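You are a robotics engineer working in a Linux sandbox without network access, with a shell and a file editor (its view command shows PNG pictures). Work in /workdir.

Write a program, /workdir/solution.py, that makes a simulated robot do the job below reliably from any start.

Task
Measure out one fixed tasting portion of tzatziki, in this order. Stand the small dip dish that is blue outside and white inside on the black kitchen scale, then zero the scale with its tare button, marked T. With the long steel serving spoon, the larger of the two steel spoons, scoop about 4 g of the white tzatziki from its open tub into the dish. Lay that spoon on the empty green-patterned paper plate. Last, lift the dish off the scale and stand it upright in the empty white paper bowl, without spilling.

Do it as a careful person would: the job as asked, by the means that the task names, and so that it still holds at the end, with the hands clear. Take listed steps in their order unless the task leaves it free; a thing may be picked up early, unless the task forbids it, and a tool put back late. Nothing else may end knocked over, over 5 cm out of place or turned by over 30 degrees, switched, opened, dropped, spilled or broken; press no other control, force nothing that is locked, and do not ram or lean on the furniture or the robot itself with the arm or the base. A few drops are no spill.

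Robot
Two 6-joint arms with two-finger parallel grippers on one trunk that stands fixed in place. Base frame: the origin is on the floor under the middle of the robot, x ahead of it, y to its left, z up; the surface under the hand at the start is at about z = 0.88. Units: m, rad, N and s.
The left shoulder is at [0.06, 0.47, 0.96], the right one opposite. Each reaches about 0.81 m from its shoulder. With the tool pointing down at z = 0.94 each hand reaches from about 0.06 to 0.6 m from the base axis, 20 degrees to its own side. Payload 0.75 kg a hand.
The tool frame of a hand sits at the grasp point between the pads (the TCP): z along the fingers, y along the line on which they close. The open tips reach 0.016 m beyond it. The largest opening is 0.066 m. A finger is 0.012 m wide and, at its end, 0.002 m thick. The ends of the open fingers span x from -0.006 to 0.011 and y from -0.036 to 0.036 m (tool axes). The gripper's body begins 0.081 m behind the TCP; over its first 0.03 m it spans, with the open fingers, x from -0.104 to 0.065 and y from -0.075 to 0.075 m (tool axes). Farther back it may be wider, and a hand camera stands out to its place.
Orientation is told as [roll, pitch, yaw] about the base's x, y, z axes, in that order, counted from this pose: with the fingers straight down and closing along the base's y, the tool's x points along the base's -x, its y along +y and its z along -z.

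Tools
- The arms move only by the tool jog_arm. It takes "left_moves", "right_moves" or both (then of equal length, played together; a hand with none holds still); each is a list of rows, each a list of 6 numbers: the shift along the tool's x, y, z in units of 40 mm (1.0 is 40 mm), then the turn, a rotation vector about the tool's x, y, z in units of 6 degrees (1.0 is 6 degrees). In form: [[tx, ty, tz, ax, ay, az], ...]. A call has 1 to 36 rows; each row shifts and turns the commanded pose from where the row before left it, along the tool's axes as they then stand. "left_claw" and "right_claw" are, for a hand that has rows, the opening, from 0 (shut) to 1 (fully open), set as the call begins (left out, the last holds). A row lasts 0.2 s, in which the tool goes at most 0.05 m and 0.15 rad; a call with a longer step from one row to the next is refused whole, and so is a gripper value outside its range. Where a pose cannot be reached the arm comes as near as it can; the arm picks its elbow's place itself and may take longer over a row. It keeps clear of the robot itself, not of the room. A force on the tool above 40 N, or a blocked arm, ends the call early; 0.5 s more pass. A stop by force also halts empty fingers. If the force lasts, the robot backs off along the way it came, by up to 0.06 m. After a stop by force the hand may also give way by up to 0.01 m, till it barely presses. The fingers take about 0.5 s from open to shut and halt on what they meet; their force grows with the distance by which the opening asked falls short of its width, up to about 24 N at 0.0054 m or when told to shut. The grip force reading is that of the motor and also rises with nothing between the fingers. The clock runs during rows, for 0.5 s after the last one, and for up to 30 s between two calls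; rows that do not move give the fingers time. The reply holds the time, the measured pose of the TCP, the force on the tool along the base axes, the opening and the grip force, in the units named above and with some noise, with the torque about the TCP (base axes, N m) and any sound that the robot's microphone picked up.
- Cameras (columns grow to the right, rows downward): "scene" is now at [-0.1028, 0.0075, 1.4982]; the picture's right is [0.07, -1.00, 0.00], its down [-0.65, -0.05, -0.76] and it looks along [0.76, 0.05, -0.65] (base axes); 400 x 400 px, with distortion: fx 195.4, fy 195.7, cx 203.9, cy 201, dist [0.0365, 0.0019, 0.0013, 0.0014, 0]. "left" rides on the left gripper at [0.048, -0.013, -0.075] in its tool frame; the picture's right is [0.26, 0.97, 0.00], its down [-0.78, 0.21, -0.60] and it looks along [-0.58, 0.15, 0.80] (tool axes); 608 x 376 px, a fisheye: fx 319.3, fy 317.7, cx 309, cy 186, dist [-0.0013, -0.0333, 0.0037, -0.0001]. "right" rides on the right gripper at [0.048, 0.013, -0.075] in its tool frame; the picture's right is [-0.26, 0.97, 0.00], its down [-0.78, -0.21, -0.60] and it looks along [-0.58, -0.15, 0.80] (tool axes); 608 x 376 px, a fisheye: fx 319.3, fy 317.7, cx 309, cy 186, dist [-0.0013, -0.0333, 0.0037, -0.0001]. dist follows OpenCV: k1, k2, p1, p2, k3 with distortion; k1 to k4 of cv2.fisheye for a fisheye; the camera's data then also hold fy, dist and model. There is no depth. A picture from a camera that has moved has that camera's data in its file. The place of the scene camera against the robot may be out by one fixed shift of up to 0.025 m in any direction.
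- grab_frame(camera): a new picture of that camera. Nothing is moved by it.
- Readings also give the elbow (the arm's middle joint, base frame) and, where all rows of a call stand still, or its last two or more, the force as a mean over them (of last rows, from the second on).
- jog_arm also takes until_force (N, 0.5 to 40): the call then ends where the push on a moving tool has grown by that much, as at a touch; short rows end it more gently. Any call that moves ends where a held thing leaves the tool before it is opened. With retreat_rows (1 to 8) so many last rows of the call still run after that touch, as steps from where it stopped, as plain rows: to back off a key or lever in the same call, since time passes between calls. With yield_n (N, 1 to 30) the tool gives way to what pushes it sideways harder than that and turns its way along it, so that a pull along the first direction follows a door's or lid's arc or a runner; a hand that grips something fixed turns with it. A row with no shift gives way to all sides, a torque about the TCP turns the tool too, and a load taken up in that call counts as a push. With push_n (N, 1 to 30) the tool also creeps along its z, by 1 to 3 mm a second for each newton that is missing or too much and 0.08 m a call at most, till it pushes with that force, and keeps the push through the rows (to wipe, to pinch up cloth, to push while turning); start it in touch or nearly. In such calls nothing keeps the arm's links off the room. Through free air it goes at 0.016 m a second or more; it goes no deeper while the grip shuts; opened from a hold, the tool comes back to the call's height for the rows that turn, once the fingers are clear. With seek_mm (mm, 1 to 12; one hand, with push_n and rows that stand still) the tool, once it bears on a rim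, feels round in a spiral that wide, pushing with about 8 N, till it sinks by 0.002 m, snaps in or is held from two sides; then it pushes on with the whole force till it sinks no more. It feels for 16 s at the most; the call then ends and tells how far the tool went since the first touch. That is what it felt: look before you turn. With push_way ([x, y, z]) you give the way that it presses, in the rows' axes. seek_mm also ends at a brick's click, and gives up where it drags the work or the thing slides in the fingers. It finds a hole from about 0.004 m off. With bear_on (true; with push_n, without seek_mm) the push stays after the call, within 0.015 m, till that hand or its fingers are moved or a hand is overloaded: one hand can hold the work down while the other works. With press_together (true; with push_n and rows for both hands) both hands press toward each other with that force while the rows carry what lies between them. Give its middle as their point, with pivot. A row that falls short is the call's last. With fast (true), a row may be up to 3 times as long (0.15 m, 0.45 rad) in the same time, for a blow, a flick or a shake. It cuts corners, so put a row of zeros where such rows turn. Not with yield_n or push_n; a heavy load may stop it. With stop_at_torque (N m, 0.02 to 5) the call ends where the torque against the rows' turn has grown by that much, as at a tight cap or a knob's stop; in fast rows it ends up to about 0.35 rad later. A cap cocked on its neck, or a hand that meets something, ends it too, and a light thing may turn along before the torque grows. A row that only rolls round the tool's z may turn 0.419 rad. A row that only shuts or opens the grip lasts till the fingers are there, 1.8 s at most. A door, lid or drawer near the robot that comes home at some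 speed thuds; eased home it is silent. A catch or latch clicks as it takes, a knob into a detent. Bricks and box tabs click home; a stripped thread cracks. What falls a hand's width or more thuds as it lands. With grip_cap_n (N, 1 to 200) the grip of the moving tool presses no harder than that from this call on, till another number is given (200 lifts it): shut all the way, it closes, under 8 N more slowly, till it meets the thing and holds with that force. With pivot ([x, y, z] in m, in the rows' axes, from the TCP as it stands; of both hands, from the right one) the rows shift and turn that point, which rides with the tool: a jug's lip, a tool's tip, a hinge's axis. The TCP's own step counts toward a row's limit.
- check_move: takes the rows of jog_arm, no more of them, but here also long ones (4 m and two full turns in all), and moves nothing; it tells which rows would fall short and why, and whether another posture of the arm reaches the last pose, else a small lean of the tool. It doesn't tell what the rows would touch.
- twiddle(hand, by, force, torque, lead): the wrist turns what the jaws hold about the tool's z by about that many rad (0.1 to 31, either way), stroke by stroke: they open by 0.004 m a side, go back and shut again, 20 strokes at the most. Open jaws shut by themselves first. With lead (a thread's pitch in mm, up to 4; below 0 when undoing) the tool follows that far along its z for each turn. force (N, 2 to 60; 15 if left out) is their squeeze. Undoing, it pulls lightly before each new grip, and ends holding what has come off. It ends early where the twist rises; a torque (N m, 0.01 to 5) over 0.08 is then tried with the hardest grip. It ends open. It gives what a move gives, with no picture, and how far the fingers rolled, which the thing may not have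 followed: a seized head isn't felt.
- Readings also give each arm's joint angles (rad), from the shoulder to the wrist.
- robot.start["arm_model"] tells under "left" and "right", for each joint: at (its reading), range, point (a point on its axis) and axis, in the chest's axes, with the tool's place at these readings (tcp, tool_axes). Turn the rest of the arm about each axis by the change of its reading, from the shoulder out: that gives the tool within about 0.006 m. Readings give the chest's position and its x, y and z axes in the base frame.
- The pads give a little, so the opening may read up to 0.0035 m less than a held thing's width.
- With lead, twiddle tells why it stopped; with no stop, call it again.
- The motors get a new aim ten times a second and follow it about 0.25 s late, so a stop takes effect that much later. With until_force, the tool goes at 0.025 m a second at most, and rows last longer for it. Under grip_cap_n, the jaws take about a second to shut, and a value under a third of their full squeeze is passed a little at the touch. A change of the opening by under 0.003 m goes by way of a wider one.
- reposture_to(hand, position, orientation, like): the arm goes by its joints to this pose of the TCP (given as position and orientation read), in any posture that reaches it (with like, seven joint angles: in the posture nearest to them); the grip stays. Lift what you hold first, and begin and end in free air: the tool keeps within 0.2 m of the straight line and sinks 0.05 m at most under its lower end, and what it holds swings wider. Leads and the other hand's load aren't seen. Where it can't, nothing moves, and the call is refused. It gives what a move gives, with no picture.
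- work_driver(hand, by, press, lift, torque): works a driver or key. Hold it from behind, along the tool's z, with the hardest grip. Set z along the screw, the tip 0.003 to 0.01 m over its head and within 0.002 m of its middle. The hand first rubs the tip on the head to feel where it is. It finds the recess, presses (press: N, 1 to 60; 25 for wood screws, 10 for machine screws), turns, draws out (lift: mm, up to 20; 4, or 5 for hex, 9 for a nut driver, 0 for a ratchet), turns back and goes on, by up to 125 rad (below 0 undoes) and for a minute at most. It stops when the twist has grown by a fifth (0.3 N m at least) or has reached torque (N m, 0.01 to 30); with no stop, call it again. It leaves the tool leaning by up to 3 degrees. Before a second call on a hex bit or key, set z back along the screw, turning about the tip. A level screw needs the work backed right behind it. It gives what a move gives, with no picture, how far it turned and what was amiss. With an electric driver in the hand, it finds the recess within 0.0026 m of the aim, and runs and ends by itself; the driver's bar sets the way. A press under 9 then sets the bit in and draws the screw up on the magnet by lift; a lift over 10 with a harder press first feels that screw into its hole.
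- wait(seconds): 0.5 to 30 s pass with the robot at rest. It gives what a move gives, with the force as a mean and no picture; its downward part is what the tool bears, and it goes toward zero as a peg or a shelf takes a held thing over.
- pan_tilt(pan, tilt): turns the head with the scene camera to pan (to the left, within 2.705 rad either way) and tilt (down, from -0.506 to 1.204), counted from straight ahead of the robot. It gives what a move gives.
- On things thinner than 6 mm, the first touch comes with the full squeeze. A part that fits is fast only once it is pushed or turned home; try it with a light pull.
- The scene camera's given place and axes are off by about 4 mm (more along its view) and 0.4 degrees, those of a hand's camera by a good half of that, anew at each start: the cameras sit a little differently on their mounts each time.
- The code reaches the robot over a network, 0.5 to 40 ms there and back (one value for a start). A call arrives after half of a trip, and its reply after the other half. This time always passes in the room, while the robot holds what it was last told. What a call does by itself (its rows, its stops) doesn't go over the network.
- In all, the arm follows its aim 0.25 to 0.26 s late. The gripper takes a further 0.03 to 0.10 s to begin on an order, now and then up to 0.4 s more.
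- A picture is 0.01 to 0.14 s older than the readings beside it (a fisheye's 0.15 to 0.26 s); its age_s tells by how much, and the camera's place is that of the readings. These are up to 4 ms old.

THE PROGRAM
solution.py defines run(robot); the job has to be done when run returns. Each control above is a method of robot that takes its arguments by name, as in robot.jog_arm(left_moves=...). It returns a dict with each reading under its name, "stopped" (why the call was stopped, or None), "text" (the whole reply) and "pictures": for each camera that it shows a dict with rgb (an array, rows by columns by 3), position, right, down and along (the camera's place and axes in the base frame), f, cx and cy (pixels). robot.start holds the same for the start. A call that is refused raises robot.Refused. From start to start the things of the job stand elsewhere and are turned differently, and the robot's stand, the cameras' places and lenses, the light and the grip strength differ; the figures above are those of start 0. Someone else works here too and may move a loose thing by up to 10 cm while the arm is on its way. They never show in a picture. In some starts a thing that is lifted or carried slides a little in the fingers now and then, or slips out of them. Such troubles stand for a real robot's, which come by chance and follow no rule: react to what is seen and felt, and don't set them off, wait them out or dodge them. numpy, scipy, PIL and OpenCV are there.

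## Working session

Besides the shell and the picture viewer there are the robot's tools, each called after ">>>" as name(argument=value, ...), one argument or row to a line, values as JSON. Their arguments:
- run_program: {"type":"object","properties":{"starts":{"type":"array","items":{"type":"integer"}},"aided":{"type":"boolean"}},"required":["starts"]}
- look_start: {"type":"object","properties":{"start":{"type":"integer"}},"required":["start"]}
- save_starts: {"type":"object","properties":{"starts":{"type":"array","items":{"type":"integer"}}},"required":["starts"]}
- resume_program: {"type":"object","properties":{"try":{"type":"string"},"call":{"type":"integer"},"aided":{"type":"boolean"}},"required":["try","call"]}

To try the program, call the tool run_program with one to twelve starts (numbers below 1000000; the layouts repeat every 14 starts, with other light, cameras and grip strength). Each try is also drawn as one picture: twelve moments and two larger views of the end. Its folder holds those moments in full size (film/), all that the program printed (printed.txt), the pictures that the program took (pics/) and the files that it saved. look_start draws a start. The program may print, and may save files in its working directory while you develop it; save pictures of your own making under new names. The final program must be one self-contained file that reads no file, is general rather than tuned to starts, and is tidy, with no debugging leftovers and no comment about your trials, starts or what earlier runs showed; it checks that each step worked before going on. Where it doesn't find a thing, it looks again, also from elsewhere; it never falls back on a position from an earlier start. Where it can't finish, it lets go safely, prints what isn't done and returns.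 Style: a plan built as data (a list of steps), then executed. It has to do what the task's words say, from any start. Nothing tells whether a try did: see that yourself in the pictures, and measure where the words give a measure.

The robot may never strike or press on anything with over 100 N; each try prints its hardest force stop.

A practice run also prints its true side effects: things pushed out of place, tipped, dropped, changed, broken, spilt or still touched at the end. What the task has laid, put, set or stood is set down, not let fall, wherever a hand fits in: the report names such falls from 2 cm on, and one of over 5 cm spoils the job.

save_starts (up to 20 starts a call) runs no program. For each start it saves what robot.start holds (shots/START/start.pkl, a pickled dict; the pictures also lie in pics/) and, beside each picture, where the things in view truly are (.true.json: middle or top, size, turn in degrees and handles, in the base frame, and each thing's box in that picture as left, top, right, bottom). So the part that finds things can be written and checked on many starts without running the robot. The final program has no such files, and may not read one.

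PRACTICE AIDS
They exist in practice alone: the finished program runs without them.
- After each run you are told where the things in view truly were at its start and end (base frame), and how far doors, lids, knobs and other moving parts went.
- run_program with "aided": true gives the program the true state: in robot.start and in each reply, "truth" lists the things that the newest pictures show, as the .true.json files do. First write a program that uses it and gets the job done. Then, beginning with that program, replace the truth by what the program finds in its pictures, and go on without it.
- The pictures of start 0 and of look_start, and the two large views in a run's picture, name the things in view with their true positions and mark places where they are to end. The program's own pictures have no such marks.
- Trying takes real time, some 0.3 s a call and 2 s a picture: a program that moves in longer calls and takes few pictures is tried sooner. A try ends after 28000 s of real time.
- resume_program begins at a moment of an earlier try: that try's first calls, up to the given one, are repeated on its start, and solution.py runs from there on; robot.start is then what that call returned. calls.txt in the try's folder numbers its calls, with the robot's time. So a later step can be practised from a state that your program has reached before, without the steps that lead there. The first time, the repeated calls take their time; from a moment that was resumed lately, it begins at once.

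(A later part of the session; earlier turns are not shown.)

```bash
cd /workdir/dev; cat src/b_shapes.py src/c_picture.py src/e_display.py
```

```text
# ---------------------------------------------------------------- what the things look like
# Sizes are in mm, from the middle of a thing's foot; x runs away from its user.

BRIGHT, DARK, SHINY = 1, -1, 0


def rings(*radii_and_heights, at=(0, 0)):
    angles = np.linspace(0, 2 * np.pi, 96, endpoint=False)
    return np.vstack([np.c_[at[0] + r * np.cos(angles), at[1] + r * np.sin(angles), np.full(96, z)]
                      for r, z in radii_and_heights]) / 1000


def slab(middle, half_x, half_y, corner, *heights):
    return np.vstack([rings(*[(corner, z) for z in heights],
                            at=(middle + i * (half_x - corner), j * (half_y - corner)))
                      for i in (-1, 1) for j in (-1, 1)])


def resampled(line, lengths, count):
    """Evenly spaced points of a polyline, and its direction at them."""
    along = np.r_[0, np.cumsum(lengths)]
    at = np.linspace(0, along[-1], count + 1)
    marks = np.stack([np.interp(at, along, column) for column in line.T], 1)
    middles = np.stack([np.interp((at[1:] + at[:-1]) / 2, along, column) for column in line.T], 1)
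    return middles, np.diff(marks, axis=0)


class Solid:
    """A convex part: its outline is the hull of a cloud of points."""

    def __init__(self, tone, count, cloud):
        self.tone, self.count, self.cloud = tone, count, cloud

    def outline(self, eye):
        ahead = unit(self.cloud.mean(0) - eye)
        right = unit(np.cross(ahead, [0.01, 0.02, 1]))
        seen = (self.cloud - eye) @ np.array([right, np.cross(ahead, right), ahead]).T
        flat = seen[:, :2] / np.maximum(seen[:, 2:], 0.005)
        ring = cv2.convexHull(np.float32(flat * 1000), returnPoints=False).ravel()
        ring = np.r_[ring, ring[0]]
        points, ways = resampled(self.cloud[ring], np.linalg.norm(np.diff(flat[ring], axis=0), axis=1), self.count)
        return points, unit(np.cross(ways, points - eye))


class Edge:
    """A part's edge, given as a polyline with the part on its left as seen from above."""

    def __init__(self, tone, count, line):
        self.tone, self.count, self.line = tone, count, np.array(line) / 1000

    def outline(self, eye):
        points, ways = resampled(self.line, np.linalg.norm(np.diff(self.line, axis=0), axis=1), self.count)
        return points, unit(np.cross(ways, eye - points))


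def spoon_bowl():
    x, y, _ = rings(*[(1000 * share, 0) for share in (1, 0.85, 0.6, 0.3)]).T
    return np.c_[93.7 + 39.3 * x, 28.4 * y * (1 - 0.06 * x), 1.8 + 1.4 * x + 16.2 * np.hypot(x, y) ** 1.65] / 1000


def spoon_handle():
    side = np.array([(-134.3, 2, 1.4), (-131.3, 6.4, 1.4), (-125, 8.1, 1.4), (-110, 8, 1.3), (-90, 8, 2), (-60, 7.2, 6.5),
                     (-30, 5.8, 11.6), (0, 4.6, 16.1), (30, 3.8, 20.3), (50, 5, 19.5)])
    return np.vstack([side[::-1], side * [1, -1, 1]])


def handle_rim():
    """The rounded end of the spoon's handle, in metres."""
    arc = np.radians(np.linspace(75, -40, 15))
    return np.c_[-125.3 - 9 * np.cos(arc), 8 * np.sin(arc), 0 * arc + 2] / 1000


def finger_edges(hand):
    far = np.array([(19.1, 34.8, -20), (8.1, 33.1, 16.9), (-2, 33, 16.5), (-9.6, 33, -20)])
    near = np.array([(20.6, 35, -20), (9, 32.8, 15.5), (-2, 33, 16.7), (-5.2, 33, -20)])
    one, other = (far, near) if hand == "left" else (near, far)
    return [Edge(DARK, 40, one), Edge(DARK, 40, other[::-1] * [1, -1, 1])]


SHAPES = {
    "plate": [Solid(BRIGHT, 120, rings((128.8, 20)))],
    "bowl": [Solid(BRIGHT, 100, rings((90.2, 38.9), (86.7, 42.2), (58, 0)))],
    "tub": [Solid(BRIGHT, 80, rings((55.2, 66.8), (55.2, 63.5), (47.1, 0.9)))],
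    "dish": [Solid(BRIGHT, 80, rings((41.4, 29.8)))],
    "scale": [Solid(DARK, 70, slab(0, 109.9, 84, 18, 6.9, 16.3)), Solid(BRIGHT, 40, slab(-85.6, 12.2, 30.2, 0.3, 17.7))],
    "spoon": [Solid(SHINY, 36, spoon_bowl()), Edge(SHINY, 70, spoon_handle())],
    "left fingers": finger_edges("left"),
    "right fingers": finger_edges("right"),
}
THINGS = ("plate", "bowl", "tub", "dish", "scale", "spoon")
ROUND = ("plate", "bowl", "tub", "dish")
LEAST_SUPPORT = {"plate": 0.8, "bowl": 0.8, "tub": 0.7, "dish": 0.8, "scale": 0.6, "spoon": 0.6}    # of the outline


def pale(r, g, b):
    return np.minimum(r, b) > 0.3


def black(r, g, b):
    return g < -0.15


def plain(r, g, b):
    return (np.abs(g) < 0.2) & (np.abs(r - b) < 0.15)


def gleaming(r, g, b):
    return (g > 0.1) & (np.abs(r - b) < 0.35)


def mirroring(r, g, b):
    return (np.abs(g) > 0.15) & (np.abs(r - b) < 0.35)


# For each thing: a place on it (None: around it), its colour against the ground, and the least share of that colour.
COLOURS = {
    "plate": [(rings((30, 2), (70, 2)), pale, 0.7)],
    "bowl": [(rings((84, 41)), pale, 0.7), (rings((45, 2)), pale, 0.6)],
    "tub": [(rings((20, 44), (40, 44), (35, 10)), pale, 0.7)],
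    "dish": [(rings((15, 28), (33, 28)), pale, 0.6)],
    "scale": [(slab(18, 65, 65, 50, 18), black, 0.4)],
    "spoon": [(None, plain, 0.65), (spoon_bowl(), mirroring, 0.38), (spoon_bowl(), gleaming, 0.18),
              (Edge(SHINY, 48, spoon_handle() * [1, 0.6, 1]).outline(UP)[0], gleaming, 0.18)],
}

# Pixels that a hand's own fingers cover in the left camera, shut and open.
FINGER_COVER = np.array([
    [[(311, 117), (195, 164), (110, 150), (55, 376), (290, 376), (305, 150)],
     [(311, 117), (452, 218), (535, 235), (600, 376), (305, 376), (305, 150)]],
    [[(206, 94), (50, 139), (-20, 150), (-60, 376), (98, 376), (203, 124)],
     [(409, 142), (560, 241), (620, 262), (680, 376), (426, 376), (398, 166)]]])
FULL_OPENING = 0.066


def outline(name, frame):
    """Points, outward normals and tones of a thing's outline, in its own axes; frame is its pose in the camera."""
    parts = [part.outline(inverse(frame)[:3, 3]) for part in SHAPES[name]]
    tones = np.concatenate([np.full(part.count, part.tone) for part in SHAPES[name]])
    return np.vstack([p[0] for p in parts]), np.vstack([p[1] for p in parts]), tones


# ---------------------------------------------------------------- finding outlines in a picture

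class Sighting:
    """A thing's pose in a camera; misfit + weights @ (twist from that pose) is white noise."""

    def __init__(self, name, frame, weights, misfit, support):
        self.name, self.frame, self.weights, self.misfit, self.support = name, frame, weights, misfit, support


class Picture:
    DIRECTIONS = 12

    def __init__(self, data):
        self.data = data
        self.rgb = cv2.GaussianBlur(np.float32(data["rgb"]), (0, 0), 0.6)
        self.white = self.rgb.min(2)
        self.height, self.width = self.white.shape
        self.free = np.zeros(self.white.shape, np.uint8)
        radius = 330 if data["model"] == "fisheye" else 1000
        cv2.circle(self.free, (round(data["cx"]), round(data["cy"])), radius, 1, -1)
        cv2.rectangle(self.free, (0, 0), (self.width - 1, self.height - 1), 0, 5)
        level = np.log(cv2.GaussianBlur(self.white, (0, 0), 0.6) + 15)
        self.slope = np.dstack([cv2.Sobel(level, cv2.CV_32F, 1 - i, i, scale=1 / 8) for i in (0, 1)])
        self.distances = None
        self.random = np.random.default_rng(0)

    def pixels(self, points):
        """Where points given in the camera's axes show."""
        x, y, z = np.moveaxis(points, -1, 0)
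        k = self.data["dist"]
        if self.data["model"] == "fisheye":
            radius = np.hypot(x, y) + 1e-9
            angle = np.arctan2(radius, z)
            s = np.minimum(angle * angle, 2)
            gain = angle * (1 + s * (k[0] + s * (k[1] + s * (k[2] + s * k[3])))) / radius
            x, y = x * gain, y * gain
        else:
            x, y = x / np.maximum(z, 0.05), y / np.maximum(z, 0.05)
            s = x * x + y * y
            gain = 1 + s * (k[0] + s * (k[1] + s * k[4]))
            x, y = (x * gain + 2 * k[2] * x * y + k[3] * (s + 2 * x * x),
                    y * gain + 2 * k[3] * x * y + k[2] * (s + 2 * y * y))
        return np.stack([self.data["f"] * x + self.data["cx"], self.data["fy"] * y + self.data["cy"]], -1)

    def cells(self, pixels):
        return (np.clip(pixels[..., 1] + 0.5, 0, self.height - 1).astype(int),
                np.clip(pixels[..., 0] + 0.5, 0, self.width - 1).astype(int))

    @staticmethod
    def sample(image, pixels):
        grid = np.float32(pixels).reshape(len(pixels), -1, 2)
        values = cv2.remap(image, grid, None, cv2.INTER_LINEAR, borderMode=cv2.BORDER_REPLICATE)
        return values.reshape(pixels.shape[:-1] + image.shape[2:])

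    def cover_fingers(self, hand, opening):
        shut, wide = FINGER_COVER
        for corners in shut + (wide - shut) * opening / FULL_OPENING:
            if hand == "right":
                corners[:, 0] = 2 * self.data["cx"] - corners[:, 0]
            cv2.fillPoly(self.free, [np.int32(corners)], 0)
            cv2.polylines(self.free, [np.int32(corners)], True, 0, 14)

    def cover_link(self, start, end, radius):
        for point in np.linspace(start, end, 12):
            distance = np.linalg.norm(point)
            if point[2] > 0.3 * distance > 0.3 * radius:
                middle = np.int32(self.pixels(point)).tolist()
                cv2.circle(self.free, middle, int(self.data["f"] * radius / distance), 0, -1)

    def in_view(self, name, frame):
        """The share of a thing's outline that the camera can see."""
        return self.free[self.cells(self.pixels(carry(frame, outline(name, frame)[0])))].mean()

    def edge_distances(self):
        """For each direction, the distance to the nearest edge that darkens that way; then the same for either way."""
        if self.distances is None:
            gx, gy = np.moveaxis(np.int16(self.slope * 1000), -1, 0)
            edges = cv2.Canny(gx.copy(), gy.copy(), 30, 50, L2gradient=True) > 0
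            rows, columns = np.nonzero(edges)
            angles = np.arctan2(-1.0 * gy[edges], -1.0 * gx[edges])
            maps = []
            for direction in np.arange(self.DIRECTIONS) * 2 * np.pi / self.DIRECTIONS:
                chosen = np.cos(angles - direction) > 0.88
                blank = np.ones(edges.shape, np.uint8)
                blank[rows[chosen], columns[chosen]] = 0
                maps.append(cv2.distanceTransform(blank, cv2.DIST_L2, 3))
            maps = np.array(maps)
            self.distances = np.vstack([maps, np.minimum(maps, np.roll(maps, self.DIRECTIONS // 2, 0))])
        return self.distances

    def scores(self, name, frame, twists, slack, dark_ground=False):
        """How well the outline meets edges within slack pixels, for each twist of the frame."""
        points, normals, tones = (part[::3] for part in outline(name, frame))
        part_ends = -(np.cumsum([-part.count for part in SHAPES[name]]) // 3)
        arms = np.float32(np.vstack([points, points + 3e-4 * normals]) @ frame[:3, :3].T)
        result = []
        for batch in np.array_split(np.float32(twists), 1 + len(twists) // 4000):
            angle = np.linalg.norm(batch[:, None, :3], axis=2, keepdims=True) + 1e-9
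            axis = batch[:, None, :3] / angle
            swung = np.cross(axis, arms)
            moved = arms + np.sin(angle) * swung + (1 - np.cos(angle)) * np.cross(axis, swung)
            on, off = np.split(self.pixels(moved + batch[:, None, 3:] + np.float32(frame[:3, 3])), 2, axis=1)
            way = np.arctan2(off[..., 1] - on[..., 1], off[..., 0] - on[..., 0]) + np.pi * (tones == DARK)
            layer = np.rint(way * self.DIRECTIONS / (2 * np.pi)).astype(int) % self.DIRECTIONS
            cells = self.cells(on)
            near = self.edge_distances()[(layer + self.DIRECTIONS * (tones == SHINY) * (not dark_ground), *cells)]
            met = np.where(self.free[cells], np.maximum(0, 1 - (near / slack) ** 2), 0.3)
            result.append(np.mean([part.mean(1) for part in np.split(met, part_ends[:-1], axis=1)], axis=0))
        return np.concatenate(result)

    def slopes(self, frame, points):
        """Pixels moved per unit of twist, for each point."""
        base = self.pixels(carry(frame, points))
        return np.stack([self.pixels(carry(nudged(frame, step), points)) - base for step in 1e-5 * np.eye(6)], -1) / 1e-5

    def edges_near(self, name, frame, reach):
        """The outline's points, their slopes across it, their offsets to an edge, and which are seen and matched."""
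        points, normals, tones = outline(name, frame)
        at = self.pixels(carry(frame, points))
        across = unit(self.pixels(carry(frame, points + 1e-4 * normals)) - at)
        steps = np.arange(-reach - 1.5, reach + 1.51, 0.5)
        values = self.sample(self.white, at[:, None] + across[:, None] * steps[:, None])
        fall = values[:, :-4] - values[:, 4:]
        fall = np.where(tones[:, None] == SHINY, np.abs(fall), fall * tones[:, None])
        peaks = (fall[:, 1:-1] >= fall[:, :-2]) & (fall[:, 1:-1] > fall[:, 2:])
        best = np.argmax(fall[:, 1:-1] * peaks * np.exp(-(steps[3:-3] / reach) ** 2), 1)
        each = np.arange(len(at))
        before, top, after = (fall[each, best + i] for i in range(3))
        offsets = steps[best + 3] + 0.25 * np.clip((after - before) / (2 * top - before - after + 1e-6), -1, 1)
        slope = self.sample(self.slope, at + across * offsets[:, None])
        square_on = np.abs(np.sum(slope * across, 1)) > np.maximum(0.025, 0.85 * np.linalg.norm(slope, axis=1))
        seen = self.free[self.cells(at)] > 0
        matched = seen & square_on & peaks[each, best] & (top > 0)
        return np.einsum("ni,nik->nk", across, self.slopes(frame, points)), offsets, tones, seen, matched

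    def fit(self, name, expected, root, guess):
        """Snaps the outline onto edges, from guess; root maps white noise to twists around the expected pose."""
        blur = np.hypot(0.35, 0.0003 * self.data["f"] / np.linalg.norm(expected[:3, 3]))
        for reach in (4, 3, 3, 2, 2):
            frame = nudged(expected, root @ guess)
            slopes, offsets, tones, seen, matched = self.edges_near(name, frame, reach * max(1, blur))
            noise = blur * np.where(tones == SHINY, 1.6, 1)
            weights = matched / noise / np.sqrt(1 + (offsets / noise / reach) ** 2) / np.sqrt(len(tones) / 20)
            rows = np.c_[0.3 * tones, slopes, -offsets] * weights[:, None]
            reduced = np.linalg.qr(np.vstack([rows, np.eye(8)[0]]), mode="r")[1:7, 1:]
            gain = reduced[:, :6] @ root
            guess = guess - np.linalg.solve(gain.T @ gain + np.eye(6), gain.T @ reduced[:, 6] + guess)
        support = np.sum(matched & (np.abs(offsets) < 2.5 * noise)) / max(seen.sum(), 0.4 * len(seen))
        return Sighting(name, frame, reduced[:, :6], reduced[:, 6], support)

    def find(self, name, expected, covariance):
        """The best match of a thing's outline within the given uncertainty around its expected pose."""
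        root = np.linalg.cholesky(covariance + 1e-12 * np.eye(6))
        points = outline(name, expected)[0]
        moves = self.slopes(expected, points).reshape(-1, 6) @ root / np.sqrt(len(points))
        _, sizes, ways = np.linalg.svd(moves, full_matrices=False)
        guesses = self.random.normal(size=(int(np.clip(8 * sizes[0] * sizes[1], 600, 5000)), 6)) * 1.3
        for slack in (10, 6, 3.5, 2):
            if slack < max(4, sizes[0]):
                merit = self.scores(name, expected, guesses @ root.T, slack) - 0.004 * np.sum(guesses ** 2, 1)
                kept = guesses[np.argsort(-merit)[:25]]
                scatter = self.random.normal(size=(600, 6)) * np.minimum(0.5, 0.35 * slack / sizes) @ ways
                guesses = np.vstack([kept, np.repeat(kept, 24, 0) + scatter])
        return self.fit(name, expected, root, kept[0])

    def gleams(self, curves):
        """For each curve, how much brighter it is than both its sides."""
        at = self.pixels(curves)
        across = 4 * unit(np.gradient(at, axis=1))[..., ::-1] * [1, -1]
        on, *sides = (np.log(self.sample(self.white, at + side * across) + 15) for side in (0, 1, -1))
        return np.clip(on - np.maximum(*sides), -0.2, 0.6).mean(1)

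    def colours(self, frame, points):
        pixels = self.pixels(carry(frame, points))
        seen = self.free[self.cells(pixels)] > 0
        return self.sample(self.rgb, pixels)[seen] + 10 if seen.any() else np.full((1, 3), np.nan)

    def resembles(self, name, frame):
        """Whether the colours within and around an outline are those of the named thing."""
        points, normals, _ = outline(name, frame)
        margin = max(0.008, 4 * np.linalg.norm(frame[:3, 3]) / self.data["f"])
        around = self.colours(frame, points + margin * normals)
        ground = np.median(around, axis=0)
        for place, test, share in COLOURS[name]:
            shades = np.log((around if place is None else self.colours(frame, place)) / ground)
            if not np.mean(test(*shades.T)) >= share:
                return False
        return True


# ---------------------------------------------------------------- the scale's display

GLYPHS = {  # strokes, in thirds of a mm from the top middle of a character's place
    "0": [[(0, 10), (6, 12), (10, 20), (11, 29), (10, 38), (6, 46), (0, 48), (-6, 46), (-10, 38), (-11, 29),
           (-10, 20), (-6, 12), (0, 10)]],
    "1": [[(-9, 17), (1, 10), (1, 47)], [(-10, 48), (12, 48)]],
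    "2": [[(-10, 18), (-7, 12), (0, 10), (7, 12), (10, 19), (7, 27), (-7, 39), (-11, 48), (12, 48)]],
    "3": [[(-10, 17), (-7, 12), (0, 10), (7, 12), (10, 19), (6, 26), (-2, 28), (7, 30), (11, 38), (7, 46), (0, 48),
           (-8, 46), (-11, 41)]],
    "4": [[(7, 48), (7, 10), (4, 10), (-13, 38), (14, 38)]],
    "5": [[(10, 10), (-8, 10), (-9, 28), (1, 24), (8, 27), (11, 36), (8, 45), (0, 48), (-8, 46), (-11, 41)]],
    "6": [[(9, 15), (6, 11), (0, 10), (-7, 14), (-10, 28), (-8, 43), (0, 48), (8, 44), (11, 36), (8, 27), (1, 25),
           (-9, 30)]],
    "7": [[(-12, 10), (11, 10), (11, 13), (2, 27), (-2, 38), (-3, 48)]],
    "8": [[(0, 28), (-7, 26), (-10, 19), (-7, 12), (0, 10), (7, 12), (10, 19), (7, 26), (0, 28), (-8, 31), (-11, 38),
           (-8, 46), (0, 48), (8, 46), (11, 38), (8, 31), (0, 28)]],
    "9": [[(-9, 43), (-6, 47), (0, 48), (7, 44), (10, 30), (8, 15), (0, 10), (-8, 14), (-11, 22), (-8, 31), (-1, 33),
           (9, 28)]],
    "g": [[(11, 21), (11, 52), (8, 60), (0, 62), (-9, 58)],
          [(10, 27), (0, 20), (-8, 23), (-12, 34), (-8, 45), (0, 48), (10, 41)]],
}


def ink(levels, blur):
    levels = cv2.GaussianBlur(np.float32(levels), (0, 0), blur)
    return cv2.resize(levels - cv2.GaussianBlur(levels, (0, 0), 10), None, fx=0.5, fy=0.5)


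def lettering(grams):
    page, digits = np.full((72, 180), 255, np.uint8), str(grams)
    left = 78 - 17.5 * len(digits)
    for i, character in enumerate(digits + "g"):
        strokes = [np.int32(2 * (np.array(stroke) + (left + 35 * i + 20 * (character == "g"), 0)))
                   for stroke in GLYPHS[character]]
        cv2.polylines(page, strokes, False, 0, 7, cv2.LINE_AA, 1)
    return ink(page, 2.5)[2:-2, 7:-7]


def read_display(picture, frame):
    """The grams shown by the scale that has this pose in the camera, or None if they aren't clear."""
    across, upward = np.meshgrid(np.linspace(30, -30, 180), np.linspace(12, -12, 72))
    pixels = picture.pixels(carry(frame, np.dstack([upward - 85.6, across, 0 * across + 17.7]) / 1000))
    if picture.free[picture.cells(pixels[:, 20:-20])].mean() < 0.9:
        return None
    levels = picture.sample(np.float32(picture.data["rgb"]).mean(2), pixels)
    shown = np.pad(ink(levels[3:-3, 6:-6], 1), ((4, 4), (0, 0)))
    matches = [cv2.matchTemplate(shown, lettering(grams), cv2.TM_CCOEFF_NORMED).max() for grams in range(100)]
    second, best = np.argsort(matches)[-2:]
    picture.note = levels, best, matches[best], second, matches[second]
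    return int(best) if matches[best] > 0.75 and matches[best] - matches[second] > 0.008 else None
```

```bash
cd /workdir/dev; cat zdev.py x6.py s.sh d.sh p.sh
```

```text
# ======== dev wrapper
import time as _time, pickle, base64
_T0=_time.time()
import base64, traceback, sys
np.set_printoptions(precision=1,suppress=True,linewidth=200)
_NAMES={'plate':'paper plate','bowl':'paper bowl','tub':'tzatziki tub','dish':'dip dish','scale':'kitchen scale','spoon':'serving spoon'}
LOG=[]; SEEN={}
def _true(n,t):
    c=np.array(t['centre']); yaw=t['yaw']+(90 if n=='scale' else 0)
    if n=='spoon':
        R=about('z',yaw)@about('y',t.get('tilt',0)); return pose(R,c-R@[0,0,.0105])
    return pose(about('z',yaw),[c[0],c[1],c[2]-.015 if n=='dish' else TABLE])
class Spy:
    def __init__(s,robot,calls=0): s.robot=robot; s.start=robot.start; s.Refused=robot.Refused; s.calls=calls; s.truth={}; s.time=robot.start.get('time',0); s.last=robot.start
    def __getattr__(s,name):
        def f(**k):
            r=getattr(s.robot,name)(**k); s.calls+=1
            if 'time' in r: s.time=r['time']
            if 'left_width' in r: s.last=r
            if name=='grab_frame':
                s.truth={t['name']:t for t in r.get('truth') or []}
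                for n in('paper plate','paper bowl','tzatziki tub','kitchen scale','dip dish','serving spoon'):
                    if n in s.truth:
                        c=np.array(s.truth[n]['centre']); o=SEEN.get(n); SEEN[n]=c
                        if o is not None and np.abs(o-c).max()>.004 and max(o[2],c[2])<{'dip dish':.9,'serving spoon':.895}.get(n,1): print('  !!MOVED',n,o*1000,(c-o)*1000,s.truth[n].get('yaw'))
            if r.get('stopped'): print('  STOPPED',s.calls,r['stopped'])
            return r
        return f
def _state(w): return pickle.dumps({k:v for k,v in w.__dict__.items() if k!='chains'})
_look=Body.look
def look(self,view,names=THINGS):
    before=_state(self.world); pic,seen=_look(self,view,names); w=self.world; spy=self.robot; out=[]
    for n in names:
        if n not in w.local: continue
        v=pic.in_view(n,w.relative(n,view+' camera')[0])
        if n not in seen and v<.3: continue
        s=f'{n}:{seen[n].support:.2f}' if n in seen else f'[{n} {v:.1f}]'
        t=spy.truth.get(_NAMES[n]); ts=spy.truth.get('kitchen scale') or getattr(self,'_ts',None); self._ts=ts
        if t and ts and n in('dish','spoon') :
            off=(w.position('scale')-_true('scale',ts)[:3,3]); T=_true(n,t)
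            if n=='spoon':
                e=twist_between(T@SPOON_TIP,w.pose(n)@SPOON_TIP); s+=f'(tip{(e[3:]-off)*1000} yaw{np.degrees(e[2]):.1f} pitch{-np.degrees(np.arcsin(w.pose(n)[2,0])):.1f}/{t.get("tilt",0)})'
            else: s+=f'({(w.position(n)-T[:3,3]-off)*1000} tilt{np.degrees(np.arccos(min(1,w.pose(n)[2,2]))):.0f}/{t.get("tilt",0)})'
        out.append(s)
    print(f'  L{len(LOG)} c{spy.calls} t{spy.time:.0f} {view}',' '.join(out))
    LOG.append(dict(view=view,data=dict(pic.data),before=before,after=_state(w),truth=spy.truth,seen=list(seen),call=spy.calls,time=spy.time))
    return pic,seen
Body.look=look
_move=Body.move
def move(self,hand,*goals,grip=np.eye(4),**k):
    c=self.robot.calls; _move(self,hand,*goals,grip=grip,**k); m=twist_between(goals[-1],self.world.pose(hand)@grip); r=self.robot.last
    if VERBOSE: print(f'    m c{self.robot.calls} {hand} n{self.robot.calls-c} to{goals[-1][:3,3]*1000} miss{m[3:]*1000}{np.degrees(m[:3])} w{self.world.opening[hand]*1000:.1f} F{r[hand+"_wrist_force"]}')
Body.move=move
_play=Body.play
def play(self,hand,rows,**k):
    aim=self.aim[hand]
    try:
        _play(self,hand,rows,**k)
        if LAGS: print('      lag',self.robot.calls,hand,twist_between(aim,self.world.chains[hand].forward(self.world.joints[hand])[0])*[57,57,57,1e3,1e3,1e3],np.degrees(self.lag[hand]),'F',self.robot.last[hand+'_wrist_force'],[t for t in self.robot.last['text'].split('\n') if ':' not in t[:22]][:3])
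    except Trouble:
        w=self.world; print('  FELL aim',aim[:3,3]*1000,'miss',twist_between(aim,w.chains[hand].forward(w.joints[hand])[0])*[57,57,57,1e3,1e3,1e3],'q',np.degrees(w.joints[hand]),'aimed',(lambda q:q is not None and np.degrees(q))(w.chains[hand].solve(aim,w.joints[hand])),self.robot.last['text'][:400].replace('\n',' | ')); raise
Body.play=play
_ns=World.notice_slide
def ns(self,picture,name,camera):
    c=self.covariance.trace(); _ns(self,picture,name,camera)
    if self.covariance.trace()>c: print('  SLIDE',name,camera)
World.notice_slide=ns
_search=World.search
def search(self,picture,view,name,*a):
    old=self.position(name) if name in self.local else np.zeros(3); r=_search(self,picture,view,name,*a)
    print('  SEARCH',view,name,r and (self.position(name)*1000,(self.position(name)-old)*1000 if old.any() else ''))
    if LOG: LOG[-1]['after']=_state(self); LOG[-1]['seen']+=[name] if r else []
    return r
World.search=search
_rd=read_display
def read_display(p,f):
    p.note=None; r=_rd(p,f); LOG[-1]['display']=p.note; print('  display',r,p.note and '(%d %.2f, %d %.2f)'%p.note[1:]); return r
def checkpoint(job,tag):
    b=job.body; st=dict(tag=tag,calls=b.robot.calls,world=_state(job.world),chains={h:c.__dict__ for h,c in job.world.chains.items()},
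        body={k:v for k,v in b.__dict__.items() if k not in('robot','world')},job={k:v for k,v in job.__dict__.items() if k not in('body','world')})
    pickle.dump(st,open(f'state_{b.robot.calls}.pkl','wb')); print('## checkpoint',tag,'call',b.robot.calls,'t',b.robot.time,'real %.0f'%(_time.time()-_T0))
def restore(robot,st):
    job=Job.__new__(Job); b=Body.__new__(Body); w=World.__new__(World)
    w.__dict__.update(pickle.loads(st['world'])); w.chains={}
    for h,d in st['chains'].items(): w.chains[h]=Chain.__new__(Chain); w.chains[h].__dict__.update(d)
    b.__dict__.update(st['body']); b.world=w; b.robot=Spy(robot,st['calls']); job.__dict__.update(st['job']); job.body=b; job.world=w
    return job
def _wrap(name):
    f=getattr(Job,name)
    def g(job,*a,**k):
        checkpoint(job,name); return f(job,*a,**k)
    setattr(Job,name,g); return f,g
_sub=dict(_wrap(n) for n in ['survey','move_dish','tare','measure_out','take_spoon','shift_spoon','scoop','drain','pour','empty_spoon','lay_spoon','set_spoon_down','set_dish_down'] if hasattr(Job,n))
PLAN=[(p[0],_sub.get(p[1],p[1]),*p[2:]) for p in PLAN]
def dry_measure(job,wanted):
    checkpoint(job,'measure'); job.take_spoon(); job.locate('tub'); job.watch_display()
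    yaw=job.go_over("tub",(28,LEVEL),.034,.08); job.move_tip(job.tip_over("tub",yaw,28,.034,.056),speed=.03,within=.004); job.look_at_spoon()
    job.move_tip(job.tip_over("tub",yaw,23,.03,.08),speed=.03)
    yaw=job.go_over("dish",(LEVEL,38),.012,.072); st=job.steepest('dish',yaw,48); print('  DISH yaw',yaw,'steepest',st)
    for p in (26,st):
        lo,hi=(job.tip_over("dish",yaw,p-b,.012,.068) for b in (7,0)); job.move_tip(lo,speed=.05); job.move_tip(hi,hi,hi,lo,speed=.11); job.glance()
    job.move_tip(job.tip_over("dish",yaw,LEVEL,.02,.08)); job.spoon_laden=True; job.weigh()
DRY=False; LAGS=False; PADDING=True
_run=run; VERBOSE=True; RESUME=None; FIRST=0; LAST=99; EXPERIMENT=None
def run(robot):
    global PLAN,Job
    full=PLAN; real=Job
    try:
        if DRY: PLAN=[(p[0],dry_measure,4) if 'scoop' in p[0] else p for p in PLAN]
        PLAN=PLAN[FIRST:LAST]
        if RESUME:
            job=restore(robot,pickle.loads(base64.b64decode(RESUME)))
            if EXPERIMENT: return EXPERIMENT(job)
            init=Job.__init__; Job.__init__=lambda s,r: s.__dict__.update(job.__dict__)
            _run(job.body.robot)
        elif EXPERIMENT: EXPERIMENT(Job(Spy(robot)))
        else: _run(Spy(robot))
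    except Exception: traceback.print_exc(file=sys.stdout)
    finally:
        PLAN=full; pickle.dump(LOG,open('log.pkl','wb')); print('END real %.0f'%(_time.time()-_T0)); print('.'*2500 if PADDING else '')
_fh=Job.find_handle
def find_handle(job,expected):
    r=_fh(job,expected); w=job.world; b=job.body; t=b.robot.truth.get('serving spoon'); ts=getattr(b,'_ts',None); s=''
    if t and ts:
        S=pose(FLAT)@inverse(w.pose('left'))@shifted(_true('spoon',t),w.position('scale')-_true('scale',ts)[:3,3]); s='true %.0f yaw %.0f'%(carry(S,HANDLE_END)[1]*1000-3,bearing(S[:3,0]))
    print('  handle %.1f w%.1f'%(r*1000,w.opening['left']*1000),s); return r
Job.find_handle=find_handle
_wrap('put_spoon_back')
_wrap('regrip_spoon')
_ap=Body.approach
def approach(self,hand,goals,grip,speed,within):
    c=self.robot.calls; r=_ap(self,hand,goals,grip,speed,within)
    if r>max(within,.005): print('  BLOCKED',hand,'c',self.robot.calls,'n',self.robot.calls-c,'gap %.1f within %.1f'%(r*1e3,within*1e3),goals[-1][:3,3]*1000)
    return r
Body.approach=approach
def experiment(job):
    w,b=job.world,job.body; rng=np.random.default_rng(int(abs(np.sum(b.robot.start['pictures']['scene']['position']))*1e4))
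    job.attempt(*PLAN[0]); job.attempt(*PLAN[1]); home=w.pose('spoon')
    for _ in range(200):
        d=rng.uniform([.03,-.08],[.1,.08]); place=pose(about('z',rng.uniform(-17,12)),home[:3,3]+[*d,0]); place[2,3]=TABLE
        line=carry(place,np.linspace(HANDLE_END,SPOON_TIP[:3,3],20))[:,:2]
        if np.linalg.norm(d)<.1 and min(np.linalg.norm(line-w.position(n)[:2],axis=1).min()-RADIUS[n]*(.8 if n=='scale' else 1) for n in THINGS if n!='spoon')>.036: break
    print('X place',d*1000,bearing(place[:3,0]))
    job.rest(); job.attempt('setup',Job.shift_spoon,place,tries=2); w.stand('spoon',home,TABLE,.003)
    print('X take',job.attempt('take',Job.take_spoon))
    print('X lay',job.attempt('lay',Job.lay_spoon))
    print('X bowl',job.attempt(*PLAN[6])); job.attempt(*PLAN[7])
#!/bin/bash
# s.sh RUNPREFIX : short digest of a batch
for d in $(ls -d /workdir/runs/$1_start* | sort -t t -k3 -n); do echo "=== $(basename $d) $(grep -E '^END' $d/printed.txt)"; grep -E "Trying|Not done|!!MOVED|SLIDE|STOPPED|Error|DISH|${2:-zzzz}" $d/printed.txt | sed -E 's/ +/ /g; s/\[ /[/g' | cut -c1-170 | head -${3:-14}; done
#!/bin/bash
# d.sh RUNPREFIX : dosing digest
for d in $(ls -d /workdir/runs/$1_start* | sort -t t -k3 -n); do echo "$(basename $d): $(awk '/checkpoint (scoop|drain|pour|empty_spoon|lay_spoon|put_spoon_back|regrip_spoon)/{printf "%s@%s ",substr($3,1,5),$5} /^  display/{printf "%s ",$2} /^  handle/{if(h==""||($2-h)>1.9||(h-$2)>1.9){printf "(h%s) ",$2; h=$2}} /^Trying|^Not done|Error/{printf "<%s> ",substr($0,1,130)} /^END/{printf "%ss",$3}' $d/printed.txt)"; done
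#!/bin/bash
# p.sh RUN [from-pattern]
grep -v '^\.\.\.' /workdir/runs/$1/printed.txt | sed -E 's/ +/ /g; s/\[ /[/g; s/ \]/]/g' | awk -v p="${2:-.}" '$0~p{f=1} f' | sed -E "s/ F\[.*//; s/dish:[0-9.]+\([^)]*\)/dish/" | cut -c1-230
```

```bash
cd /workdir/dev; grep -v '^\.\.\.' /workdir/runs/066_start118/printed.txt | sed -E 's/ +/ /g; s/\[ /[/g; s/ \]/]/g' | awk '/X lay/{f=1} f' | cut -c1-200 | head -60
```

```text
X lay True
## checkpoint move_dish call 122 t 171.4 real 407
 L39 c123 t171 scene plate:0.97 bowl:1.00 tub:0.76 dish:1.00([0.2 0.1 -0.6] tilt0/0) scale:0.81 spoon:0.92(tip[4.5 -0.8 -0.7] yaw-0.6 pitch5.7/6)
 L40 c124 t171 scene plate:0.98 bowl:1.00 tub:0.76 dish:1.00([0.2 0.1 -0.6] tilt0/0) scale:0.82 spoon:0.92(tip[4.3 -0.8 -0.7] yaw-0.6 pitch5.7/6)
 m c125 right n1 to[448.7 -200.9 1029.9] miss[-0.7 2.1 -3.7][-1. 0.5 0.1] w66.0 F[-11.5, -10.7, -3.1]
 L41 c126 t177 right plate:0.90 tub:0.86 dish:1.00([0.3 0.1 -0.6] tilt0/0) scale:0.83 spoon:0.61(tip[2.5 -1.5 -0.7] yaw-0.5 pitch6.2/6)
 m c127 right n1 to[445.3 -200.7 959.2] miss[-1. 0.8 2.5][0.3 -0.2 0.1] w66.0 F[1.7, 0.9, 6.3]
 L42 c128 t178 right tub:0.94 dish:1.00([0.4 0.1 -0.6] tilt0/0) scale:0.87
 m c129 right n1 to[447.6 -200.7 953.6] miss[-0.8 0.9 -1.7][-0. -0.2 0.1] w66.0 F[0.9, 0.7, 5.1]
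 L43 c130 t180 right tub:0.96 dish:1.00([0.5 0.1 -0.6] tilt0/0) scale:0.82
 m c132 right n1 to[449.2 -200.7 949.9] miss[-1.2 0.1 -0.8][0.1 0.3 -0.1] w25.9 F[-10.2, -10.1, -2.6]
 m c133 right n1 to[460.4 -200.7 922.1] miss[-0. 0.1 0.3][-0.2 0.1 0.2] w25.9 F[-0.3, -0.6, 5.3]
 m c135 right n1 to[461. -198.2 943.4] miss[-0.1 -0. -3.9][-0.4 0.8 0.2] w9.1 F[0.9, 0.6, -10.4]
 L44 c136 t186 right dish:0.98([-2. -0.6 0.6] tilt8/7) scale:0.70
 m c137 right n1 to[498.4 -200.4 955.] miss[-0.6 0.4 1.3][0.3 -0.3 0.1] w13.4 F[13.6, 11.6, -0.1]
 m c139 right n2 to[308.2 -340.7 955.] miss[-1.3 -0.9 -3.5][-0.6 0.4 -0.1] w13.2 F[-1.0, -5.1, -1.5]
 SLIDE dish right camera
 L45 c140 t193 right bowl:0.88 dish:0.88([-2.7 -4.8 2.9] tilt21/24) [scale 0.4]
 L46 c141 t193 scene plate:0.97 bowl:0.68 tub:0.76 [dish 0.6]([-2.7 -4.8 2.9] tilt21/24) scale:0.85 spoon:0.91(tip[2.7 -1.4 -0.8] yaw-0.5 pitch6.2/6)
## checkpoint set_dish_down call 141 t 193.4 real 456
 m c143 right n2 to[308.6 -340.6 891.1] miss[-1.2 -0.5 0.7][0.6 -0. -0.4] w8.4 F[1.3, 11.4, -5.1]
 STOPPED 144 stopped in row 5 (right hand): the force on the tool passed its limit at 40 N (the readings are from after the stop); the commanded pose is now the measured one
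 FELL aim [261. -319.1 899.4] miss [1.6 -2.5 0.6 4.4 5.4 17.] q [73.3 -17.3 155.9 -72. 53. 40.9] aimed [72.9 -14.6 156.7 -71.1 51.4 41.7] time: 199.3 | left_position: [0.2705, 0.4261, 1.1223] | left_o
Trying to stand the dish in the bowl: the right arm didn't finish its move (stopped in row 5 (right hand): the force on the tool passed its limit at 40 N (the readings are from after the stop); the co
 m c146 right n1 to[313.7 -337.2 955.] miss[-1.8 -1.6 -3.6][0.1 0.7 -0.2] w8.4 F[0.1, 2.1, -10.5]
 m c148 right n2 to[498.9 -200.7 955.] miss[2. -0.8 -2.5][-0.5 0.3 -0.] w8.4 F[0.2, 1.0, -8.1]
## checkpoint set_dish_down call 148 t 207.9 real 486
 m c150 right n2 to[498.9 -200.7 905.1] miss[-1.4 -1.8 -1.4][-0.1 0.2 -0.3] w8.4 F[-2.3, -1.6, 2.9]
 m c151 right n1 to[498.9 -200.7 893.1] miss[0.6 0.6 0.1][0.1 -0.1 0.] w8.4 F[0.2, 2.1, 4.7]
 m c154 right n2 to[453.5 -195. 933.8] miss[-0.1 0.6 2.3][0.2 0. 0.] w25.4 F[4.1, 5.0, -6.7]
 m c155 right n1 to[444.4 -195.8 961.6] miss[-0.2 -1.3 -1.1][-0.1 -0.1 0.1] w25.4 F[3.3, 2.5, -8.8]
 m c156 right n1 to[444.2 -197. 1010.] miss[0.1 0.4 -0.1][-0. 0.1 -0.2] w25.4 F[1.9, 0.5, -8.5]
 m c158 right n1 to[443.8 -195.7 1060.] miss[-0.6 -0.7 -2.1][0. 0. -0.1] w65.5 F[1.1, 1.6, -7.8]
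 m c159 right n1 to[270. -420. 1120.] miss[-0.1 -3.3 2.9][0.4 -0.6 -0.3] w65.5 F[8.7, 3.0, 2.9]
## checkpoint move_dish call 159 t 226.4 real 515
 !!MOVED paper bowl [310. -340. 901.] [-5. 3. 0.] -88.0
 L47 c160 t226 scene plate:0.98 [bowl 1.0] tub:0.76 dish:1.00([-0.6 -0.9 -0.7] tilt0/0) scale:0.81 spoon:0.92(tip[2.8 -1.4 -0.7] yaw-0.5 pitch6.1/6)
 SEARCH scene bowl (array([303.6, -338.7, 880.]), array([-4.9, 2.1, -1.2]))
 L48 c161 t226 scene plate:0.97 bowl:1.00 tub:0.76 dish:1.00([-0.6 -0.8 -0.7] tilt0/0) scale:0.83 spoon:0.92(tip[2.8 -1.4 -0.7] yaw-0.5 pitch6.1/6)
 m c163 right n2 to[451.4 -191.7 1029.9] miss[0.5 1.7 -3.][-0.3 0.1 0.] w65.5 F[0.3, 1.7, -5.9]
 L49 c164 t233 right plate:0.90 tub:0.86 dish:1.00([0.2 -0.3 -0.6] tilt0/0) scale:0.82 spoon:0.87(tip[2.7 -1.4 -1.1] yaw-0.5 pitch6.3/6)
 m c165 right n1 to[448.4 -191. 959.2] miss[-0.2 1.5 2.5][0.3 -0.2 0.1] w65.5 F[1.4, 0.7, 6.7]
 L50 c166 t234 right tub:0.97 [dish 0.9]([54.3 -8.3 -0.6] tilt0/0) scale:0.84
 SEARCH right dish (array([472. , -186.8, 897.8]), array([-29.9, 4.3, 0.7]))
 m c167 right n1 to[448.4 -186.8 1000.] miss[-0.2 -0.6 -2.3][-0. 0.2 0.2] w65.5 F[0.2, 1.4, -7.8]
 m c168 right n1 to[422.2 -186.8 1030.6] miss[1.1 -1.6 1.7][-0.1 -0.2 0.] w65.5 F[1.9, -0.5, -8.5]
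 L51 c169 t237 right plate:0.93 tub:0.87 [dish 0.9]([55.4 -7.9 0.1] tilt0/0) [scale 0.5] spoon:0.89(tip[2.7 -1.4 -1.6] yaw-0.5 pitch6.5/6)
 SEARCH right dish (array([416.7, -178.3, 898.2]), array([-55.2, 8.5, 0.4]))
 m c170 right n1 to[367. -178.3 1031.] miss[0.6 1.7 2.2][0.1 -0.1 -0.3] w65.5 F[10.5, 11.3, 1.2]
 L52 c171 t238 right plate:0.88 tub:0.98 dish:1.00([0.3 0.6 0.4] tilt0/0) scale:0.67 spoon:0.88(tip[2.9 -1.4 -1.7] yaw-0.5 pitch6.5/6)
 m c172 right n1 to[363.2 -178.3 960.3] miss[-3.5 -1.2 1.1][0.4 -0.1 -0.] w65.5 F[1.5, 0.7, 7.1]
 L53 c173 t240 right plate:0.83 tub:0.94 dish:1.00([0.6 0.6 0.4] tilt0/0) scale:0.67
 m c174 right n1 to[365.8 -178.3 954.6] miss[-0.2 -0.4 -1.9][-0.2 0.3 0.2] w65.5 F[-8.7, -8.7, -0.8]
 L54 c175 t241 right tub:0.94 dish:1.00([0.7 0.7 0.4] tilt0/0) scale:0.65
 m c177 right n1 to[367.4 -178.3 950.9] miss[-0.8 0.5 -1.][-0. 0.2 0.1] w26.4 F[-4.5, -5.7, 0.8]
 m c178 right n1 to[378.7 -178.3 923.1] miss[0.3 1.1 0.5][0. -0. -0.] w26.4 F[0.2, 1.6, 6.1]
 m c180 right n1 to[380.4 -174.5 945.5] miss[-2.9 -1. -3.5][-0.1 0.9 -0.4] w8.2 F[0.9, 0.6, -10.9]
 L55 c181 t248 right dish:1.00([-1.7 0.8 1.1] tilt6/5) scale:0.83
 m c182 right n1 to[416.8 -178.1 955.] miss[0.9 -0.2 1.9][-0.2 -0.2 0.1] w8.2 F[5.2, 4.2, -7.4]
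 m c183 right n1 to[303.6 -338.8 955.] miss[0.2 1.3 3.6][1.1 -0.4 0.] w8.2 F[6.5, 10.3, -1.1]
```

```bash
cd /workdir/dev; grep -v '^\.\.\.' /workdir/runs/066_start122/printed.txt | sed -E 's/ +/ /g; s/\[ /[/g; s/ \]/]/g' | grep -n -B16 -A22 "isn't in the fingers" | cut -c1-200 | head -60; grep -l "SLIDE dish" /workdir/runs/0[4-6]*/printed.txt | wc -l; ls -d /workdir/runs/0[4-6]* | wc -l
```

```text
118- L36 c123 t174 scene plate:0.98 bowl:1.00 tub:1.00 dish:1.00([0.1 0.2 -0.8] tilt0/0) scale:0.85 spoon:0.84(tip[-3.4 -1.8 0.] yaw0.2 pitch5.2/6)
119-X lay True
120-## checkpoint move_dish call 123 t 174.3 real 443
121- L37 c124 t174 scene plate:0.98 bowl:1.00 tub:1.00 dish:1.00([0.1 0.2 -0.8] tilt0/0) scale:0.85 spoon:0.84(tip[-3.9 -2. 0.3] yaw0.2 pitch5.1/6)
122- L38 c125 t174 scene plate:0.98 bowl:1.00 tub:1.00 dish:1.00([0. 0.2 -0.8] tilt0/0) scale:0.85 spoon:0.84(tip[-4.3 -2.2 0.5] yaw0.2 pitch5.0/6)
123- m c128 right n3 to[595.8 -209.9 1030.4] miss[-1.3 0.6 -3.2][-0.2 0.4 0.] w65.8 F[-7.5, -4.2, -9.8]
124- L39 c129 t180 right plate:0.99 tub:0.99 dish:1.00([0.3 0.3 -0.8] tilt0/0) scale:0.85 spoon:0.86(tip[-6.4 -3. 0.2] yaw0.3 pitch5.3/6)
125- m c131 right n2 to[601.9 -205.9 959.7] miss[0.1 -0. -4.8][-0.3 0.4 -0.1] w65.8 F[-23.8, -13.4, -5.4]
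126- L40 c132 t183 right tub:0.97 dish:1.00([0.3 0.4 -0.8] tilt0/0) scale:0.84
127- m c133 right n1 to[604.2 -205.2 954.2] miss[0.4 1.7 4.][0.4 -0.2 -0.1] w65.8 F[-11.2, -5.3, -0.5]
128- L41 c134 t184 right tub:0.96 dish:1.00([0.4 0.5 -0.8] tilt0/0) scale:0.84
129- m c136 right n1 to[605.7 -204.8 950.5] miss[0.2 -0. -0.9][-0. -0. 0.3] w26.0 F[7.1, 4.0, 5.9]
130- m c137 right n1 to[616.5 -201.9 922.7] miss[-0.4 -1.3 -1.][-0.1 0. 0.1] w26.0 F[-23.5, -10.9, -2.5]
131- m c140 right n2 to[616.3 -200.6 944.] miss[0.9 0.9 -1.2][0.1 0.1 0.1] w9.6 F[6.5, 3.1, -5.5]
132- L42 c141 t192 right dish:0.87([-3.4 -0.8 0.2] tilt4/6) scale:0.64
133- m c142 right n1 to[653.8 -192.3 955.] miss[0.3 -0.6 -0.1][0.1 -0.2 0.] w16.1 F[28.9, 15.9, 3.9]
134:Trying to stand the dish in the bowl: the dish isn't in the fingers.
135- m c145 right n2 to[653. -192. 934.] miss[-0.9 -0.5 2.1][-0.1 -0. -0.] w15.1 F[-8.9, -4.8, 1.5]
136- m c146 right n1 to[653.7 -191.9 934.] miss[1.1 1.1 3.5][0.4 -0.5 0.1] w15.1 F[-15.3, -7.9, -1.9]
137-## checkpoint set_dish_down call 146 t 199.0 real 498
138- m c147 right n1 to[653.7 -191.9 905.7] miss[0.6 -0.4 2.4][-0. -0.3 0.] w3.4 F[8.6, 5.3, 9.3]
139- m c148 right n1 to[653.7 -191.9 893.7] miss[4. 0.9 14.2][0.3 -1.5 0.2] w3.4 F[9.2, 4.9, 15.3]
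140- m c152 right n3 to[617.2 -199.7 934.] miss[0.6 0.9 3.][0.4 -0.3 0.] w25.5 F[27.0, 13.2, 2.0]
141- m c153 right n1 to[612. -200.9 964.7] miss[-0.1 -2.1 -2.9][0. 0.1 -0.4] w25.5 F[-0.7, -0.2, -7.8]
142- m c154 right n1 to[611.9 -203. 1010.] miss[-0.4 0.9 -1.5][0.1 0.5 0.] w25.5 F[-18.7, -9.2, -8.3]
143- m c156 right n1 to[593.6 -210.8 1060.] miss[0.4 -1.3 3.2][0. -0.3 -0.2] w65.5 F[-3.3, -1.8, -9.8]
144- m c157 right n1 to[270. -420. 1120.] miss[-2.8 -3.3 4.5][0.5 -1.8 0.5] w65.5 F[9.4, 3.9, 8.2]
145-## checkpoint move_dish call 157 t 219.4 real 530
146- L43 c158 t219 scene plate:0.98 bowl:1.00 tub:1.00 dish:1.00([-1.2 0.4 -0.8] tilt0/0) scale:0.83 spoon:0.84(tip[-5.7 -2.8 0.] yaw0.3 pitch5.3/6)
147- L44 c159 t219 scene plate:0.98 bowl:1.00 tub:1.00 dish:1.00([-1.1 0.4 -0.8] tilt0/0) scale:0.84 spoon:0.83(tip[-5.6 -2.8 0.1] yaw0.3 pitch5.3/6)
148- m c161 right n2 to[596.1 -214.1 1030.5] miss[0.6 0.4 2.3][0.1 0.2 -0.2] w65.5 F[7.8, 5.0, 0.2]
149- L45 c162 t225 right plate:0.99 tub:0.97 dish:1.00([0.1 0.4 -1.] tilt0/0) scale:0.85 spoon:0.84(tip[-6.1 -3. -0.1] yaw0.3 pitch5.4/6)
150- m c163 right n1 to[612.1 -206.5 959.6] miss[1.6 -0.9 1.1][0.3 -0.4 0.2] w65.5 F[4.3, 3.8, 6.6]
151- L46 c164 t226 right tub:0.96 dish:1.00([0.1 0.5 -0.9] tilt0/0) scale:0.77
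152- m c165 right n1 to[614.1 -205.7 954.2] miss[0.1 -1.2 -2.4][-0.4 0.1 -0.2] w65.5 F[-25.6, -13.5, -5.7]
153- L47 c166 t227 right tub:0.96 dish:1.00([0.1 0.5 -0.8] tilt0/0) scale:0.75
154- m c168 right n1 to[615.7 -205.1 950.5] miss[-1.1 0.3 -0.7][0.2 0.4 0.2] w26.5 F[-21.3, -10.5, -2.9]
155- m c169 right n1 to[626.2 -201.3 922.7] miss[-0. 1.9 -0.1][-0.2 0.1 0.3] w26.5 F[-24.4, -11.6, -2.5]
156- m c172 right n2 to[628.5 -196.2 947.4] miss[1.2 1. 1.][0. -0.1 0.3] w9.4 F[-3.7, -0.7, -9.7]
8
166
```

```bash
cd /workdir/runs; grep -c "SLIDE dish" 0[3-6]*/printed.txt | grep -v ':0'; echo; for f in 0[4-6]*/printed.txt; do awk -v f=$f '/checkpoint move_dish/{on=1} /checkpoint (tare|measure|take_spoon)/{on=0} on&&/^    m .* right /{match($0,/ w[0-9.]+/); w=substr($0,RSTART+2,RLENGTH-2)+0; if(w<20){s=s" "w; if(p<20&&p>0&&(w-p>0.8||p-w>0.8))flag=1} else if(p<20) s=s" |"; p=w} END{if(flag)print f,s}' $f; done | cut -c1-220
```

```text
038_start2/printed.txt:1
039_start11/printed.txt:1
047_start9/printed.txt:1
055_start1/printed.txt:1
055_start9/printed.txt:1
064_start111/printed.txt:2
066_start114/printed.txt:1
066_start118/printed.txt:1
066_start119/printed.txt:1
066_start122/printed.txt:1

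066_start118/printed.txt  | 9.1 9.1 9.1 9.1 9.1 | 9.1 13.4 13.2 8.4 8.4 8.4 8.4 8.4 | 8.2 8.2 8.2 8.2 7.9 |
066_start122/printed.txt  | 9.1 9.1 9.1 9.1 9.1 | 9.6 16.1 15.1 15.1 3.4 3.4 | 9.4 9.4 9.4 9.4 9.4 |
```

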